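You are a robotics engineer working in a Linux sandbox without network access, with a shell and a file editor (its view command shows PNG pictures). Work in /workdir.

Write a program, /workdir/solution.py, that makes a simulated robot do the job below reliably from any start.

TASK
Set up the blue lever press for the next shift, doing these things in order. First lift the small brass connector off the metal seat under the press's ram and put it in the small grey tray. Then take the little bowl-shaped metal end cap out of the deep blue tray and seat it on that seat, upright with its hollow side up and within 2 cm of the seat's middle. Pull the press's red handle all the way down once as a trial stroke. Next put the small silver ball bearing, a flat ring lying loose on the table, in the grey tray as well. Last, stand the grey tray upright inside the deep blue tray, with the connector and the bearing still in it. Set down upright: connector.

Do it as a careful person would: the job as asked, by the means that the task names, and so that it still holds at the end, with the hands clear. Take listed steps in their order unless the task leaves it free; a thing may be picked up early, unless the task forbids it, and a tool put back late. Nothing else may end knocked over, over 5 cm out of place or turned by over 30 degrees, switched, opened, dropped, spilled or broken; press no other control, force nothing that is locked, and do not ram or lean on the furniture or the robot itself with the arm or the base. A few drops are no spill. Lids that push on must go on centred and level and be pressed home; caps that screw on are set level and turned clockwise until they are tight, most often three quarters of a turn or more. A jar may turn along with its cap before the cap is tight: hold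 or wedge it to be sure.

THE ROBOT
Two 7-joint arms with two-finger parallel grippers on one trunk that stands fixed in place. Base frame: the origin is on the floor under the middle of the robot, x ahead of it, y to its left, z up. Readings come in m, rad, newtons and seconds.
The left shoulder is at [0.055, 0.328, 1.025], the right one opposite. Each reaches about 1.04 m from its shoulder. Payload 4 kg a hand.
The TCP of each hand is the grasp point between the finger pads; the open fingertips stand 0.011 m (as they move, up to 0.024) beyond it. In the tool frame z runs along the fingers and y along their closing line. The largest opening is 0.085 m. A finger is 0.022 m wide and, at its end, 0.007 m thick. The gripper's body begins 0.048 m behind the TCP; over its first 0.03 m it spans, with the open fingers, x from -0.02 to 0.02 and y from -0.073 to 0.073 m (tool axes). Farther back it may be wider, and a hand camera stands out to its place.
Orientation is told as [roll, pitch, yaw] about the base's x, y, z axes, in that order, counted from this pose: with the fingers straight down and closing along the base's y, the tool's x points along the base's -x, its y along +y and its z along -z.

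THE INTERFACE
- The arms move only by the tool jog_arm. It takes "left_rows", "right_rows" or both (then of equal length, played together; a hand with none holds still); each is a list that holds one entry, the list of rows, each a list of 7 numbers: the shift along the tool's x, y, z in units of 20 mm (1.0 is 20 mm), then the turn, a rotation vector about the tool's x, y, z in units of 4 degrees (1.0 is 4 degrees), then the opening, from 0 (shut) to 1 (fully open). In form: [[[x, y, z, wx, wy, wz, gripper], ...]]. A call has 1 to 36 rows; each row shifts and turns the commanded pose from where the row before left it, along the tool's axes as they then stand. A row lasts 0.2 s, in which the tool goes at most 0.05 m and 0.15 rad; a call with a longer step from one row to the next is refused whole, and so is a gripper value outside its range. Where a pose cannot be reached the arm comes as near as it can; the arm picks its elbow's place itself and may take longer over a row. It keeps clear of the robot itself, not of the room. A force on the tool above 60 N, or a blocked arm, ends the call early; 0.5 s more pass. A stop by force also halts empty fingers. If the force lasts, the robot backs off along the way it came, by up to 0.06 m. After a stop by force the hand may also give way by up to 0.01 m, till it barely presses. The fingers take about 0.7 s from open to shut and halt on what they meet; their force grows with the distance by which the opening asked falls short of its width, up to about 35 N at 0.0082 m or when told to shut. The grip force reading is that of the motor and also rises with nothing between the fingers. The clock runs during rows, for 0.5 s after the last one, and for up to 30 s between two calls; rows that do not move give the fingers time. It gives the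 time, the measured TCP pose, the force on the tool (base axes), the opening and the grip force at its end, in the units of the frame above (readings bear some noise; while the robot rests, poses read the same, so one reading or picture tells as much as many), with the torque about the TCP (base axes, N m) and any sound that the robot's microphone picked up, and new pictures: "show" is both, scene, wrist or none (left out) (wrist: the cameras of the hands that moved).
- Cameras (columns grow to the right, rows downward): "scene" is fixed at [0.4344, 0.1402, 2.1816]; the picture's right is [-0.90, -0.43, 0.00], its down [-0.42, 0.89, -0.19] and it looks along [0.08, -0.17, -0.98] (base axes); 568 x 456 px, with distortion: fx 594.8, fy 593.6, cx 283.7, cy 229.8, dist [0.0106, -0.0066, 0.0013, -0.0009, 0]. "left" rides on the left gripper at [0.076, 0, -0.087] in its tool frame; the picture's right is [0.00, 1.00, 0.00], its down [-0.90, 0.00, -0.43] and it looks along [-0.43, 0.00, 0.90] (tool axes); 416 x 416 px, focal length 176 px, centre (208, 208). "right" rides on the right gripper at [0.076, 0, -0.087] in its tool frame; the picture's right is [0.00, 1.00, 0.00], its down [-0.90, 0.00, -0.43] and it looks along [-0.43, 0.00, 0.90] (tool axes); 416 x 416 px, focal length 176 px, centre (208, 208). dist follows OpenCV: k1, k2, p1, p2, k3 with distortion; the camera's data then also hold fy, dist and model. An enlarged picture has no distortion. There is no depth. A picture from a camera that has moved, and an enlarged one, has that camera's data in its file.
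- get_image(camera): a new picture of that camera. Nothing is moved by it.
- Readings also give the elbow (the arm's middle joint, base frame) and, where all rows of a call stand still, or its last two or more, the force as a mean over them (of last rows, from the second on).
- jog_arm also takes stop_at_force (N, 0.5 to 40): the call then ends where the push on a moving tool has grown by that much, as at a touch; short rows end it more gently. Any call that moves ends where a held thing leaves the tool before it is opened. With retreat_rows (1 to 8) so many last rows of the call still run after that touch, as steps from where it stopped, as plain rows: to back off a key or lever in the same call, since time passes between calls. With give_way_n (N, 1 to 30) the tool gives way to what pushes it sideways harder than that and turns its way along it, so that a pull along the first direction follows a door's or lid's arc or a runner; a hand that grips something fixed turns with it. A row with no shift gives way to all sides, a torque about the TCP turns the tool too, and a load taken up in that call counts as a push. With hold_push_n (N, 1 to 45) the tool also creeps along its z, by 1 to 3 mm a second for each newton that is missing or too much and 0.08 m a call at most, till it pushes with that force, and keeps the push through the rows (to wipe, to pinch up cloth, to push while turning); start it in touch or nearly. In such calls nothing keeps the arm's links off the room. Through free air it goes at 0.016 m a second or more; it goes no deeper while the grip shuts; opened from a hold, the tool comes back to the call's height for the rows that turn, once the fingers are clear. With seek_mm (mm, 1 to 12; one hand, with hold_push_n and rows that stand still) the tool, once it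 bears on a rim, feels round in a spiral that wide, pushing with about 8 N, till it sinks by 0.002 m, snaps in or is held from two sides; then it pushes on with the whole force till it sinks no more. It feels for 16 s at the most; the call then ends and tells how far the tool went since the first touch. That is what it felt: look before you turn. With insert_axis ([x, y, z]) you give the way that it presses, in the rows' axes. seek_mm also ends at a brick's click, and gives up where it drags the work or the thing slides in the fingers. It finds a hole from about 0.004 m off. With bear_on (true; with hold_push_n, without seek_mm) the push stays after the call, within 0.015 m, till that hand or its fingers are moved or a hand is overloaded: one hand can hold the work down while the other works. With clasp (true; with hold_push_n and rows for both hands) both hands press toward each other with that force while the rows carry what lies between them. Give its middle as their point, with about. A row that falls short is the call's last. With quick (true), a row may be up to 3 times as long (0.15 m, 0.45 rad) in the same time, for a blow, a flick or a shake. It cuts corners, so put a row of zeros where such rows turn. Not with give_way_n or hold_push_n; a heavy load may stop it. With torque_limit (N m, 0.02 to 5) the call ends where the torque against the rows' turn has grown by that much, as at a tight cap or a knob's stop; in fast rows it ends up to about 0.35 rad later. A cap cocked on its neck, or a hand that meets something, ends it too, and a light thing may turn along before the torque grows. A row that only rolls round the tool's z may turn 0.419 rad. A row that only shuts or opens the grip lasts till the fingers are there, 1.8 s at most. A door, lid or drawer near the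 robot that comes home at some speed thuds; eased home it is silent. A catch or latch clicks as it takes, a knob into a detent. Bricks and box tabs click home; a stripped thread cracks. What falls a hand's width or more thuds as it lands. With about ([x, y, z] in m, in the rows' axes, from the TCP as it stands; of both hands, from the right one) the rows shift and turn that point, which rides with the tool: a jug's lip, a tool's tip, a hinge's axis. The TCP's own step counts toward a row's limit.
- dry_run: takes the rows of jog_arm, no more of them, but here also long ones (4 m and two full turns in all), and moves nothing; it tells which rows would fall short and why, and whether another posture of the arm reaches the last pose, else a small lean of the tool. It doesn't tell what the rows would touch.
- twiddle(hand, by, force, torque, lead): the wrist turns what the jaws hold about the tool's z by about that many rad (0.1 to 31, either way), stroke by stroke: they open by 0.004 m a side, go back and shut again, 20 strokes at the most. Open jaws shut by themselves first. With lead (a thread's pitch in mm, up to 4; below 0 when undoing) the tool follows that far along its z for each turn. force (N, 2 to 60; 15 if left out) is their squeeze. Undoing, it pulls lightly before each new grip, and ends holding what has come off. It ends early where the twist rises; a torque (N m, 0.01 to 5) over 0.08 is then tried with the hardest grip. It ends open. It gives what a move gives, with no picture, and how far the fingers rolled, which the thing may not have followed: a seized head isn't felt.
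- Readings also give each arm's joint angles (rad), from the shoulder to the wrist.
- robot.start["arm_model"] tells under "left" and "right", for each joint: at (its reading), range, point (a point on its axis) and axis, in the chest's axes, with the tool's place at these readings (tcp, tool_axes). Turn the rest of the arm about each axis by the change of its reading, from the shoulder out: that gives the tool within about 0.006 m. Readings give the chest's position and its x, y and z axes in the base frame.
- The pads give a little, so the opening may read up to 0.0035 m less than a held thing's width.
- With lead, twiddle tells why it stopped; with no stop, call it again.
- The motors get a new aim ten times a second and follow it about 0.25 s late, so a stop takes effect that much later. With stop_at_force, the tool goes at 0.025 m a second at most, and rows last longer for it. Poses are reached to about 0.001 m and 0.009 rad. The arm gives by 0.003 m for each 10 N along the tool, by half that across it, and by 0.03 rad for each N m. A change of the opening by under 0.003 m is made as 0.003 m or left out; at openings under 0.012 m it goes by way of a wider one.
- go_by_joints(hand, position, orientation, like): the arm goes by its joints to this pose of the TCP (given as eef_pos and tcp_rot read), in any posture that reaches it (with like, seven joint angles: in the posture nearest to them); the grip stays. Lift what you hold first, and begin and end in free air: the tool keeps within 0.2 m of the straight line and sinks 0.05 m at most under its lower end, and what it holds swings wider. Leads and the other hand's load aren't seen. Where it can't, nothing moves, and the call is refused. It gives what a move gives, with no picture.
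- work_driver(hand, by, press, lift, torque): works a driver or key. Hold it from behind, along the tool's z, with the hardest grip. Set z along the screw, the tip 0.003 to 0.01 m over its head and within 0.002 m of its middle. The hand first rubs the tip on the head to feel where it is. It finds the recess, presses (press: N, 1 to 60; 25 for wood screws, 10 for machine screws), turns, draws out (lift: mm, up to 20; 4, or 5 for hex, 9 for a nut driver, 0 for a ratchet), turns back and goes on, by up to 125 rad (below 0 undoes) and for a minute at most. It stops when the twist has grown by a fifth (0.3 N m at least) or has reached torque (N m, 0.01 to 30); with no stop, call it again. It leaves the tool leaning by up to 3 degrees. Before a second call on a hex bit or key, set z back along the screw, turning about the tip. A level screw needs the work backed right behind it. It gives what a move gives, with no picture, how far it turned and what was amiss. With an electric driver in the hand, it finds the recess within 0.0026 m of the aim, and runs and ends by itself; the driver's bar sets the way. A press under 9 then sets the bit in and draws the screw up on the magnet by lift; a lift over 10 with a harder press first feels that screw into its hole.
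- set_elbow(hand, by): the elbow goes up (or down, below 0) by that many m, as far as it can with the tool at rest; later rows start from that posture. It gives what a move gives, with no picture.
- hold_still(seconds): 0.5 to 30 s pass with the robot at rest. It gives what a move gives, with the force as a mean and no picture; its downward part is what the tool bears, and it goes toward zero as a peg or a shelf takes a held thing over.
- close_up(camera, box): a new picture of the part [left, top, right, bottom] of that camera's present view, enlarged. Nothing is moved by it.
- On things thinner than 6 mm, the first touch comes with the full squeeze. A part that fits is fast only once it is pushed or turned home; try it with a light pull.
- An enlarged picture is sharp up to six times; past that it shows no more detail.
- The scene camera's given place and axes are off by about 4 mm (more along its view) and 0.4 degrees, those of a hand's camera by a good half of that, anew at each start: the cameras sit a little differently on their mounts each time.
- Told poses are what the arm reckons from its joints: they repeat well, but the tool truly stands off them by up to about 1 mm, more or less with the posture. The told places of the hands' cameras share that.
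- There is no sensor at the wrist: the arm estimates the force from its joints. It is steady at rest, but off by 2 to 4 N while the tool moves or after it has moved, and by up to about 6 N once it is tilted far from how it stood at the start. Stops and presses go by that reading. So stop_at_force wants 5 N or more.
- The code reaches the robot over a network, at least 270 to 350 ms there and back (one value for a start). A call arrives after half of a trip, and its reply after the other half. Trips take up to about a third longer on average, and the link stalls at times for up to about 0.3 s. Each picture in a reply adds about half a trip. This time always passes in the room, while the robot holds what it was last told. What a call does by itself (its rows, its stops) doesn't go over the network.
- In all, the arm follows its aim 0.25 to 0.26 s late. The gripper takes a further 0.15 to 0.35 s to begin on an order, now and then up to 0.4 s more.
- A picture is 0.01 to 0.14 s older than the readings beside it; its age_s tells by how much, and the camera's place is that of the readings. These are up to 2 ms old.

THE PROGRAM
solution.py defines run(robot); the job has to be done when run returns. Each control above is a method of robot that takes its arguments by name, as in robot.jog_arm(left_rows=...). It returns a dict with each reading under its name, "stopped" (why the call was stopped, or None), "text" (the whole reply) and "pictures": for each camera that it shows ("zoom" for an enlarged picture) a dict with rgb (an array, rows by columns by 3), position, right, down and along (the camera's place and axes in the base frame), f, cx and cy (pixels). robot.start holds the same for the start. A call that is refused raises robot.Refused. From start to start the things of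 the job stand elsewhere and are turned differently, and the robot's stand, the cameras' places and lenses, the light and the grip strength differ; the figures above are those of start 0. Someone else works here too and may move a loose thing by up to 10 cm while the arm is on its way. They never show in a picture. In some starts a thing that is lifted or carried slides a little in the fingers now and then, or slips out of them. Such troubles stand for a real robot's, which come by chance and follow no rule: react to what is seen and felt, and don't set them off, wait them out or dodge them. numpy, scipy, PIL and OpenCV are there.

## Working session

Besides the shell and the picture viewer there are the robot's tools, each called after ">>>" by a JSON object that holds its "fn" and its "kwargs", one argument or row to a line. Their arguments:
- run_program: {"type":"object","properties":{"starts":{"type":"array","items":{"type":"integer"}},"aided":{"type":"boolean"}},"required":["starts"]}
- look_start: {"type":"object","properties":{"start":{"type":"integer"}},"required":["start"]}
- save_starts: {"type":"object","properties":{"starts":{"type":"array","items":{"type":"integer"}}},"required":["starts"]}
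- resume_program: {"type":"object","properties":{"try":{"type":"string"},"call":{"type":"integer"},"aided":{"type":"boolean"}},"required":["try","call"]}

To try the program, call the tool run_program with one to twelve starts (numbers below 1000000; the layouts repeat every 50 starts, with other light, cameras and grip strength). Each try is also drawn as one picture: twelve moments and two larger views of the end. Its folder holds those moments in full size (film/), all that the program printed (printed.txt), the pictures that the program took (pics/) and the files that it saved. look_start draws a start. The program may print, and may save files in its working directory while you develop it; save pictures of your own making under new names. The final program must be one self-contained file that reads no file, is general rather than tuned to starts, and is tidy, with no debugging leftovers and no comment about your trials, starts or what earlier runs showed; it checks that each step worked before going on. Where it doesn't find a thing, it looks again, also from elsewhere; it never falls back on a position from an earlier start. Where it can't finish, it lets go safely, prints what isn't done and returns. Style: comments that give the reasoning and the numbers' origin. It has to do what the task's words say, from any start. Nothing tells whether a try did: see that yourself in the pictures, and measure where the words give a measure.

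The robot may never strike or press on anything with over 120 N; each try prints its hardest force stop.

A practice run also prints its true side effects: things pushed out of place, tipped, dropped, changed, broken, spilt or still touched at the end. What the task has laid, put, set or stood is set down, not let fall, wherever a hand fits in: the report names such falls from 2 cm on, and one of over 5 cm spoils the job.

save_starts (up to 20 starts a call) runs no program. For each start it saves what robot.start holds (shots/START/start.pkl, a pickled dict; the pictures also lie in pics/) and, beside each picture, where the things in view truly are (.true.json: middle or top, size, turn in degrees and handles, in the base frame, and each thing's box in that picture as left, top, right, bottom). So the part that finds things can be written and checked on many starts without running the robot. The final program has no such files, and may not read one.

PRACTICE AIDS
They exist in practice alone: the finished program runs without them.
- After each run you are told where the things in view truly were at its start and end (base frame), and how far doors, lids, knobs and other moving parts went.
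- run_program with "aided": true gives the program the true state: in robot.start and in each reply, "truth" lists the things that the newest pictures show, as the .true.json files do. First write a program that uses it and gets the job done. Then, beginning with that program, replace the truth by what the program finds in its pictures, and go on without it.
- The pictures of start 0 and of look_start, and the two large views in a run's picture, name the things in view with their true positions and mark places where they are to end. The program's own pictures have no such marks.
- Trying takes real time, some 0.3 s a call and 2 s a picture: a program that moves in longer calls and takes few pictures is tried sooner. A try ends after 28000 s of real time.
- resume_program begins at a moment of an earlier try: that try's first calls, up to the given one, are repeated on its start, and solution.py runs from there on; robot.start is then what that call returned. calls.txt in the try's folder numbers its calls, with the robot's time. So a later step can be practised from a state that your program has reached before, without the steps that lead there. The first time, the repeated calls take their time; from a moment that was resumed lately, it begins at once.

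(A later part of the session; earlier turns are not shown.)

```bash
cd /workdir/dev && for f in load.py truth.py x_util.py x1.py t_scene.py mont.py; do echo "#### $f"; cat $f; done
```

```text
#### load.py
import sys,os
sys.path.insert(0,'/workdir/dev')
import glob as _g
for _f in sorted(_g.glob('/workdir/dev/p[0-9]_*.py')): exec(compile(open(_f).read(),_f,'exec'))
import time,pickle
from truth import start,truth
from grid import show
np.set_printoptions(precision=3,suppress=True,linewidth=220)
def draw(view,name,T,im=None,k=1):
    if im is None: im=cv2.resize(np.uint8(view.rgb*(0.5+0.5*view.open[...,None])),None,fx=k,fy=k,interpolation=cv2.INTER_CUBIC)
    if T is not None:
        for l,f,at,out in edges_of(name,view,T):
            for p in view.pixels(apply(T,at)): cv2.circle(im,tuple(np.int32(np.round((p+0.5)*k-0.5))),1,(255,0,255) if l=='rgb' else (255,255,0),-1)
    return im
#### truth.py
import json,pickle,numpy as np
def start(s): return pickle.load(open(f'/workdir/shots/{s}/start.pkl','rb'))
def truth(s):
    T={}
    for c in ['scene','left','right']:
        for t in json.load(open(f'/workdir/shots/{s}/pics/000_{c}.true.json'))['things']: T.setdefault(t['name'],t)
    def f(n,d=0): t=T[n]; p=t.get('centre',t.get('top')); return np.array([p[0],p[1],np.radians(t['yaw']+d)])
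    return dict(press=f('lever press nest',90),connector=f('hose connector'),blue=f('end cap tray inside'),grey=f('ball bearing tray'),cap=f('end cap'),bearing=f('ball bearing'))
#### x_util.py

import pickle
np.set_printoptions(precision=4,suppress=True,linewidth=200)
def tbench(rig):
    T={t['name']:t for t in rig.robot.get_image(camera='scene')['truth']}
    def f(n,d=0): t=T[n]; p=t.get('centre',t.get('top')); return np.array([p[0],p[1],np.radians(t['yaw']+d)])
    return Bench(standing(f('lever press nest',90)),dict(blue=standing(f('end cap tray inside'),0.75),grey=standing(f('ball bearing tray'),0.75),bearing=standing(f('ball bearing'),0.75)))
def best_q(rig,hand,path,B,lever=True):
    arm=rig.arms[hand]; q=arm.postures(path[0]); Q,good=arm.track(q,path)
    room=rig.arm_room(hand,Q.reshape(-1,7),B,lever=lever).reshape(Q.shape[:2]).min(1)
    sc=np.minimum(arm.slack(Q).min(1),0.4)+5*np.minimum(room,0.06)-10*~good-0.03*np.abs(q-rig.joints(hand)).sum(1)
    i=sc.argmax(); print('q',q[i],'end',Q[i,-1],'slack',arm.slack(Q[i]).min(),'room',room[i],good[i]); return q[i]
def rep(rig,h,tag='',T=None):
    s=rig.state
    e='' if T is None else 'err %s %s'%((rig.tool(h)[:3,3]-T[:3,3])*1000,rotvec_of(rig.tool(h)[:3,:3]@T[:3,:3].T))
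    print(tag,s['t'],s[h+'_eef_pos'],e,'F',s[h+'_contact_force'],s[h+'_ft_torque'],'op',s[h+'_opening'],s[h+'_gripper_force'],s['stopped'],[l for l in s['text'].split('\n') if not l.startswith(('t:','left_','right_','chest')) and 'allow a turn' not in l])
def snap(rig,cam,name,box=None):
    r=rig.robot.close_up(camera=cam,box=box) if box else rig.robot.get_image(camera=cam)
    p=dict(r['pictures']['zoom' if box else cam]); p['st']={k:v for k,v in rig.state.items() if k not in('pictures','text')}; p['truth']=r.get('truth')
    pickle.dump(p,open(name+'.pkl','wb')); cv2.imwrite(name+'.png',np.asarray(p['rgb'])[...,::-1]); return p
#### x1.py
def run(robot):
    rig=Rig(robot); B=tbench(rig); h='left'
    G=B.things['grey']; U=B.things['blue']
    grasp=pose(leaning(np.pi/2,0,False),[-0.0765,0,0.045-0.012+0.0243])
    g=G@grasp; pl=U@pose(turn(UP*np.pi),[-0.021,0,0.007])@grasp
    path=through([shifted(g,0.1*UP),g,shifted(g,0.13*UP),shifted(pl,0.123*UP),pl])
    print(B.without('grey').room(np.array([g,pl]),0.026))
    rig.grip(h,0.04)
    rig.swing(h,best_q(rig,h,path,B),B); rep(rig,h,'hover',path[0]); print(rig.joints(h))
    for i in range(2): rig.move(h,path[0]); rep(rig,h,'again',path[0])
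    for i in range(2): rig.play(h,[rig.tool(h)]); rep(rig,h,'zero',path[0])
    rig.move(h,g); rep(rig,h,'down',g)
    rig.move(h,g); rep(rig,h,'down',g)
    rig.grip(h,0); rep(rig,h,'grip',g); snap(rig,h,'a0')
    rig.move(h,shifted(g,0.13*UP),step=0.01); rep(rig,h,'lift',shifted(g,0.13*UP))
    print([t for t in snap(rig,h,'a1')['truth'] if 'bearing tray' in t['name']])
    rig.state=robot.hold_still(seconds=1); rep(rig,h)
    q=rig.joints('right').copy(); q[0]-=1.2
    rig.swing('right',q,B); print(rig.tool('right'))
    rig.move(h,shifted(pl,0.123*UP)); rep(rig,h,'over',shifted(pl,0.123*UP));print(rig.joints(h))
    print([t for t in snap(rig,h,'a2')['truth'] if 'bearing tray' in t['name']])
    rig.move(h,shifted(pl,0.025*UP),step=0.01,stop_at_force=8); rep(rig,h,'in',pl)
    snap(rig,h,'a3')
    rig.move(h,shifted(g,0.13*UP)) if False else None
    rig.move(h,shifted(pl,0.123*UP),shifted(g,0.13*UP),shifted(g,0.01*UP)); rep(rig,h,'back',g)
    rig.move(h,shifted(g,-0.01*UP),step=0.002,stop_at_force=5); rep(rig,h,'touch',g)
    rig.grip(h,0.04); rig.move(h,shifted(g,0.15*UP))
    q=rig.arms[h].at.copy(); q[0]-=1.2
    rig.swing(h,q,B); print(rig.tool(h))
    # handle
    h='right'; P=B.press
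    def hp(a,k):
        # tool pitched forward, closing along the pivot axis
        R=leaning(0,np.radians(80)+k*(a-LEVER_REST),True)
        return P@pose(R,lever_point(a,0.27)-0.005*R[:,2])
    arc=np.array([hp(a,0.2) for a in LEVER_REST+np.radians(np.arange(0,81,2))])
    pre=shifted(arc[0],-0.07*arc[0][:3,2])
    rig.swing(h,best_q(rig,h,np.concatenate([through([pre,arc[0]]),arc]),B),B); rep(rig,h,'pre',pre)
    snap(rig,h,'b0')
    rig.move(h,arc[0]); rep(rig,h,'at',arc[0]); rig.grip(h,0); rep(rig,h,'grip',arc[0]); snap(rig,h,'b1')
    for i in range(0,40,5):
        rig.play(h,arc[i+1:i+6]); rep(rig,h,'arc',arc[i+5])
        print([t['now'] for t in snap(rig,'scene','c%d'%(i//5))['truth'] if 'handle' in t['name']])
    snap(rig,h,'b2')
    rig.play(h,arc[::-1][1:21]); rep(rig,h,'half',arc[20])
    rig.play(h,arc[::-1][21:36]); rep(rig,h,'near',arc[5])
    rig.grip(h,0.085); rig.state=robot.hold_still(seconds=2)
    print([t['now'] for t in snap(rig,'scene','c8')['truth'] if 'handle' in t['name']])
#### t_scene.py
from load import *
ims=[]
for s in range(30):
    T=truth(s); v=View(start(s)['pictures']['scene']); t0=time.time()
    P,sc,se=find_press(v); e=place_of(P)-T['press']; o='%2d press %5.1f %5.1f %5.1f s%.2f %.1fs'%(s,e[0]*1e3,e[1]*1e3,np.degrees(wrap(e[2])),sc,time.time()-t0); im=draw(v,'press',P)
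    for n,step,z in [('blue',0.01,0.75),('grey',0.008,0.75),('cap',0.003,0.757),('bearing',0.002,0.75)]:
        t0=time.time()
        spots=apply(P,grid(np.arange(-0.55,0.22,step),np.arange(-0.35,0.42,step),[0.]))[:,:2]
        if n=='cap': spots=apply(Bl,grid(np.arange(-0.09,0.09,step),np.arange(-0.06,0.06,step),[0.]))[:,:2]
        F,sc,se=find_thing(v,n,spots,z)
        if n=='blue': Bl=F
        e=place_of(F)-T[n]; o+=' | %s %5.1f %5.1f %5.1f s%.2f %.1fs'%(n,e[0]*1e3,e[1]*1e3,np.degrees(wrap(e[2],np.pi)) if n in TRAY_HALF else 0,sc,time.time()-t0); draw(v,n,F,im)
    print(o); ims.append(im)
show(ims[:6],3)
#### mont.py
import sys
from PIL import Image
n=int(sys.argv[1]); ims=[Image.open(f).convert('RGB') for f in sys.argv[2:]]
w=max(i.width for i in ims);h=max(i.height for i in ims)
W=Image.new('RGB',(w*n,h*((len(ims)+n-1)//n)))
for k,i in enumerate(ims): W.paste(i,(w*(k%n),h*(k//n)))
W.save('/workdir/m.png')
```

```bash
cd /workdir && ls runs runs/00*; cat dev/grid.py; cat shots/0/pics/000_scene.true.json | head -c 3500; echo; cat runs/006_start0/printed.txt | cut -c1-330
```

```text
runs:
003_start0
004_start0
005_start0
006_start0

runs/003_start0:
calls.txt
film
film.png
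l_grip1.pkl
l_grip1.png
l_grip1z.pkl
l_grip1z.png
pics
printed.txt
r_press1.pkl
r_press1.png
r_press1z.pkl
r_press1z.png
r_press2.pkl
r_press2.png
s_blue.pkl
s_blue.png
s_grey.pkl
s_grey.png
s_nest.pkl
s_nest.png
s_press.pkl
s_press.png
solution.py

runs/004_start0:
a1.pkl
a1.png
a2.pkl
a2.png
b1.pkl
b1.png
b2.pkl
b2.png
b3.pkl
b3.png
b4.pkl
b4.png
c1.pkl
c1.png
c2.pkl
c2.png
calls.txt
d1.pkl
d1.png
d2.pkl
d2.png
d3.pkl
d3.png
d4.pkl
d4.png
d5.pkl
d5.png
d6.pkl
d6.png
d7.pkl
d7.png
film
film.png
pics
printed.txt
solution.py

runs/005_start0:
a0.pkl
a0.png
a1.pkl
a1.png
a2.pkl
a2.png
a3.pkl
a3.png
a4.pkl
a4.png
b1.pkl
b1.png
b2.pkl
b2.png
calls.txt
film
film.png
pics
printed.txt
solution.py

runs/006_start0:
a0.pkl
a0.png
a1.pkl
a1.png
a2.pkl
a2.png
a3.pkl
a3.png
b0.pkl
b0.png
b1.pkl
b1.png
b2.pkl
b2.png
c0.pkl
c0.png
c1.pkl
c1.png
c2.pkl
c2.png
c3.pkl
c3.png
c4.pkl
c4.png
c5.pkl
c5.png
c6.pkl
c6.png
c7.pkl
c7.png
c8.pkl
c8.png
calls.txt
film
film.png
pics
printed.txt
solution.py
import sys; sys.path.insert(0,'/workdir/dev')
from base0 import *
def load(f): return pickle.load(open(f,'rb'))
def proj(p,X):
    d=np.asarray(X,float)-p['position']; z=d@p['along']; return np.stack([p['cx']+p['f']*(d@p['right'])/z,p['cy']+p['f']*(d@p['down'])/z],-1)
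def ortho(p,o,u,v,ur,vr,res,step=0.01,lab=2):
    us=np.arange(ur[0],ur[1],res); vs=np.arange(vr[1],vr[0],-res)
    X=np.asarray(o)+us[None,:,None]*np.asarray(u)+vs[:,None,None]*np.asarray(v)
    m=(proj(p,X)-0.5).astype(np.float32)
    im=cv2.remap(np.ascontiguousarray(p['rgb']),m[...,0],m[...,1],cv2.INTER_CUBIC)
    im=(255*(im/255.)**0.6).astype(np.uint8)
    ov=im.copy()
    for k in range(int(np.ceil(ur[0]/step)),int(ur[1]/step)+1):
        x=int(round((k*step-ur[0])/res)); cv2.line(ov,(x,0),(x,im.shape[0]),(255,255,0),1)
        if k%lab==0: cv2.putText(im,'%d'%round(k*step*1000),(x+2,12),0,0.4,(255,0,0),1);cv2.putText(ov,'%d'%round(k*step*1000),(x+2,12),0,0.4,(255,0,0),1)
    for k in range(int(np.ceil(vr[0]/step)),int(vr[1]/step)+1):
        y=int(round((vr[1]-k*step)/res)); cv2.line(ov,(0,y),(im.shape[1],y),(255,255,0),1)
        if k%lab==0: cv2.putText(im,'%d'%round(k*step*1000),(2,y-2),0,0.4,(255,0,0),1);cv2.putText(ov,'%d'%round(k*step*1000),(2,y-2),0,0.4,(255,0,0),1)
    return cv2.addWeighted(im,0.75,ov,0.25,0)
def show(ims,n,f='/workdir/m.png'):
    h=max(i.shape[0] for i in ims); w=max(i.shape[1] for i in ims)
    W=np.zeros((h*((len(ims)+n-1)//n),w*n,3),np.uint8)
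    for k,i in enumerate(ims): W[h*(k//n):h*(k//n)+i.shape[0],w*(k%n):w*(k%n)+i.shape[1]]=i
    cv2.imwrite(f,W[...,::-1])
{"time_s": 0.0, "things": [{"name": "hose connector", "centre": [0.888, -0.017, 0.828], "size": [0.021, 0.024, 0.036], "yaw": 18.0, "tilt": 0, "foot_top_z": [0.81, 0.846], "box": [129, 192, 140, 202]}, {"name": "ball bearing tray inside", "top": [0.617, 0.227, 0.757], "size": [0.13, 0.09], "yaw": 17.0}, {"name": "end cap", "centre": [0.513, -0.244, 0.765], "size": [0.046, 0.046, 0.016], "yaw": 92.0, "tilt": 0, "foot_top_z": [0.757, 0.773], "box": [308, 175, 328, 194]}, {"name": "lever press nest", "top": [0.88, -0.02, 0.81], "size": [0.052, 0.052], "yaw": -90.0}, {"name": "lever press handle", "centre": [0.857, -0.06, 1.313], "handles": [[0.81, -0.06, 1.41]], "moves": "turns", "axis": [0.0, -1.0, 0.0], "pivot": [0.93, -0.06, 1.16], "now": -0.0, "shut_open": [0.0, 80.0], "box": [67, 74, 111, 133]}, {"name": "ball bearing", "centre": [0.55, 0.1, 0.753], "size": [0.021, 0.021, 0.007], "yaw": 9.0, "tilt": 0, "foot_top_z": [0.75, 0.757], "box": [240, 300, 249, 310]}, {"name": "ball bearing tray", "centre": [0.617, 0.227, 0.772], "size": [0.17, 0.13, 0.045], "yaw": 17.0, "tilt": 0, "foot_top_z": [0.75, 0.795], "box": [151, 308, 235, 376]}, {"name": "end cap tray inside", "top": [0.485, -0.244, 0.757], "size": [0.22, 0.15], "yaw": 94.0}, {"name": "end cap tray", "centre": [0.485, -0.244, 0.805], "size": [0.26, 0.19, 0.11], "yaw": 94.0, "tilt": 0, "foot_top_z": [0.75, 0.86], "box": [273, 115, 389, 251]}]}
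[0.0664 0.0037]
q [-2.3308 -0.8183 -2.027   1.5077 -0.7507  1.2892  1.665 ] end [-2.0759 -1.1362 -2.4803  0.8076 -0.6088  1.3424  2.4791] slack 0.4177618717503593 room 0.03304598576650919 True
hover 20.1 [0.5439, 0.2053, 0.9074] err [0.0573 0.6664 0.1   ] [ 0.0038  0.0012 -0.0025] F [-0.4, -2.2, 2.8] [0.23, -0.05, 0.03] op 0.0399 0.1 None []
[-2.327 -0.826 -2.012  1.504 -0.757  1.299  1.672]
again 21.2 [0.5439, 0.2038, 0.9078] err [ 0.0573 -0.8336  0.5   ] [-0.0042 -0.0034 -0.0015] F [-0.6, 1.4, -0.3] [-0.17, 0.01, -0.07] op 0.0399 0.1 None []
again 22.2 [0.5434, 0.205, 0.9061] err [-0.4427  0.3664 -1.2   ] [0.0029 0.0009 0.0065] F [1.3, -0.9, 0.2] [0.07, 0.16, 0.0] op 0.0399 0.0 None []
zero 23.3 [0.5436, 0.205, 0.9064] err [-0.2427  0.3664 -0.9   ] [0.0029 0.0009 0.0065] F [1.3, -0.8, 0.2] [0.04, 0.16, 0.0] op 0.0399 0.1 None []
zero 24.3 [0.5436, 0.2051, 0.9064] err [-0.2427  0.4664 -0.9   ] [0.0029 0.0009 0.0065] F [1.3, -0.9, 0.2] [0.06, 0.16, 0.0] op 0.0399 0.1 None []
down 26.2 [0.5439, 0.2048, 0.8076] err [0.0573 0.1664 0.3   ] [-0.0035  0.001  -0.0015] F [-1.2, -2.1, 0.9] [0.27, -0.12, 0.05] op 0.0399 0.0 None []
down 27.3 [0.5439, 0.2046, 0.8078] err [ 0.0573 -0.0336  0.5   ] [-0.0035  0.001  -0.0015] F [-1.1, -1.6, 0.7] [0.18, -0.1, 0.02] op 0.0399 0.0 None []
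grip 28.9 [0.5438, 0.2041, 0.807] err [-0.0427 -0.5336 -0.3   ] [ 0.001   0.0035 -0.0015] F [-0.6, -2.4, 1.7] [0.32, 0.02, -0.06] op 0.0168 35.0 None []
lift 33.3 [0.5433, 0.2043, 0.9378] err [-0.5427 -0.3336  0.5   ] [0.0019 0.0006 0.0005] F [0.1, -0.4, -2.4] [0.07, 0.0, 0.04] op 0.0168 34.6 None []
[{'name': 'ball bearing tray inside', 'top': [0.616, 0.227, 0.888], 'size': [0.13, 0.09], 'yaw': 17.0}, {'name': 'ball bearing tray', 'centre': [0.616, 0.227, 0.903], 'size': [0.17, 0.13, 0.045], 'yaw': 17.0, 'tilt': 0, 'foot_top_z': [0.88, 0.926]}]
 35.7 [0.5433, 0.2043, 0.9375]  F [0.1, -0.4, -2.2] [0.06, 0.0, 0.04] op 0.0168 34.7 None []
[[-0.3605  0.9327  0.0052  0.1685]
 [ 0.9328  0.3605 -0.0023 -0.6243]
 [-0.004   0.004  -1.      1.1289]
 [ 0.      0.      0.      1.    ]]
over 46.1 [0.4815, -0.1883, 0.9372] err [ 0.3715  0.3352 -0.1   ] [ 0.0005 -0.007   0.0072] F [-0.7, -1.9, -1.4] [0.29, -0.1, 0.02] op 0.0168 34.8 None []
[-2.108 -1.044 -2.419  0.59  -0.606  1.621  2.41 ]
[{'name': 'ball bearing tray inside', 'top': [0.487, -0.264, 0.888], 'size': [0.13, 0.09], 'yaw': -85.0}, {'name': 'ball bearing tray', 'centre': [0.487, -0.264, 0.903], 'size': [0.17, 0.13, 0.045], 'yaw': -85.0, 'tilt': 0, 'foot_top_z': [0.88, 0.926]}]
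in 51.4 [0.4808, -0.1887, 0.8389] err [-0.3285 -0.0648 24.6   ] [0.0016 0.0051 0.0002] F [-0.4, -1.2, -1.1] [0.26, -0.11, -0.04] op 0.0168 34.8 None []
back 59.8 [0.5456, 0.2045, 0.8169] err [ 1.7573 -0.1336  9.6   ] [-0.0029 -0.0009 -0.0055] F [-0.9, -0.6, -0.4] [-0.01, -0.08, -0.04] op 0.0168 34.7 None []
touch 62.2 [0.5448, 0.2041, 0.807] err [ 0.9573 -0.5336 -0.3   ] [-0.0019 -0.0006 -0.0055] F [-0.8, -1.2, 0.9] [0.15, -0.15, -0.04] op 0.0168 34.2 stopped in row 8 (left hand): the force on the tool changed by as much as was asked; the commanded pose now lies on the row's line, as far along as the tool got ["stopped in row 8 (le
[[-0.3679 -0.9298  0.0007  0.1681]
 [-0.9298  0.3679  0.0019  0.6249]
 [-0.002   0.     -1.      1.1293]
 [ 0.      0.      0.      1.    ]]
q [-1.9372 -0.7583 -1.425   1.0076 -0.9543  0.6678  0.0651] end [-1.8929 -0.8911 -2.2838  1.9973 -0.7146 -0.9389 -0.2101] slack 0.5295722072736058 room 0.05220766902566531 True
pre 97.5 [0.7393, -0.0598, 1.4162] err [-0.1763  0.2    -0.3184] [-0.      0.0013  0.0036] F [-0.3, 3.9, 3.0] [-0.45, 0.44, -0.51] op 0.0851 0.1 None []
at 99.8 [0.8089, -0.0604, 1.4042] err [ 0.4872 -0.4    -0.163 ] [ 0.0024 -0.0018 -0.0068] F [0.6, 3.5, 1.8] [-0.32, 0.3, -0.5] op 0.0851 0.0 None []
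grip 101.9 [0.8084, -0.0601, 1.4047] err [-0.0128 -0.1     0.337 ] [ 0.0027 -0.0038 -0.0048] F [1.1, 3.8, 1.7] [-0.52, 0.28, -0.17] op 0.0267 34.8 None []
arc 104.3 [0.7688, -0.0604, 1.3813] err [ 0.9245 -0.4     1.0669] [-0.0016 -0.0088  0.0027] F [2.7, 4.2, 3.1] [-0.16, -0.26, -0.19] op 0.0267 34.9 None []
[10.2]
arc 106.8 [0.7315, -0.0602, 1.349] err [-0.6198 -0.2    -0.4317] [-0.0019  0.0071  0.0017] F [4.8, 5.5, 3.2] [-0.27, 0.02, -0.51] op 0.0267 35.2 None []
[21.1]
arc 109.2 [0.7024, -0.06, 1.3138] err [0.1685 0.     0.9101] [ 0.0074 -0.0054 -0.0028] F [4.2, 2.8, 3.8] [0.19, 0.36, 0.04] op 0.0267 35.0 None []
[30.1]
arc 111.7 [0.678, -0.0602, 1.2733] err [-1.1185 -0.2     1.5873] [-0.0034 -0.0033 -0.0013] F [1.0, 4.9, 6.4] [-0.13, 0.14, -0.87] op 0.0267 34.6 None []
[39.0]
arc 114.1 [0.6615, -0.0601, 1.2292] err [-1.9825 -0.1     2.0537] [ 0.     -0.0002 -0.0024] F [-1.0, 1.0, 6.8] [-0.09, -0.35, 0.45] op 0.0267 34.7 None []
[47.7]
arc 116.5 [0.6546, -0.0603, 1.1937] err [-1.1988 -0.3    13.1604] [ 0.0038 -0.0258  0.0035] F [-4.5, 5.4, 24.6] [-0.21, -0.54, -0.89] op 0.0267 34.9 None []
[54.5]
arc 118.5 [0.6557, -0.0598, 1.1411] err [-0.6008  0.2     7.7962] [-0.0098  0.0602 -0.0008] F [-0.6, 3.4, 0.9] [-0.18, 0.25, -0.55] op 0.0 28.0 stopped in row 3 (right hand): the held thing left the tool; the commanded pose is now the measured one ['stopped in row 3 (right hand): the held thing left the tool; the commanded pose 
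[-0.0]
arc 120.9 [0.6647, -0.0606, 1.0865] err [-0.2735 -0.6    -0.369 ] [-0.0009 -0.0021  0.0015] F [0.0, 4.2, 1.7] [-0.03, 0.25, -0.61] op 0.0 28.2 None []
[-0.0]
half 126.9 [0.6804, -0.059, 1.2721] err [1.2815 1.     0.3873] [ 0.0027 -0.0022  0.0004] F [0.9, 4.0, 1.0] [-0.14, 0.22, -0.61] op 0.0 28.2 None []
near 130.7 [0.7679, -0.06, 1.3792] err [ 0.0245  0.     -1.0331] [-0.0067  0.003  -0.0029] F [-0.6, 3.5, 0.7] [-0.26, 0.3, -0.42] op 0.0 27.5 None []
[-0.0]
```

View /workdir/start0/pics/000_scene.png

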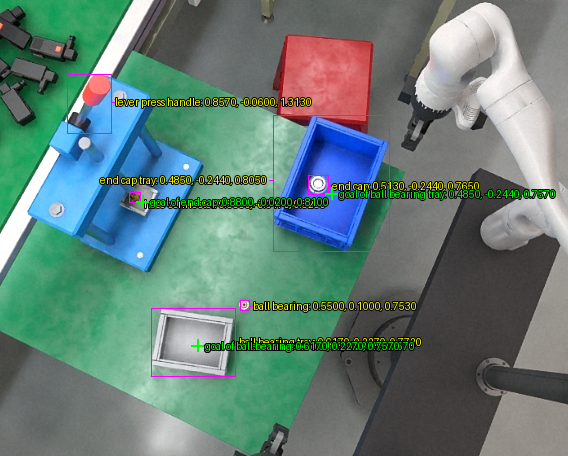

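```bash
cd /workdir && python dev/mont.py 4 runs/004_start0/{a1,a2,c1,c2}.png runs/005_start0/{b1,b2}.png runs/006_start0/{a0,a3,b0,b1}.png runs/003_start0/s_grey.png runs/003_start0/s_nest.png; python -c "
from PIL import Image; print(Image.open('/workdir/m.png').size)"
```

```text
(2272, 1359)
```

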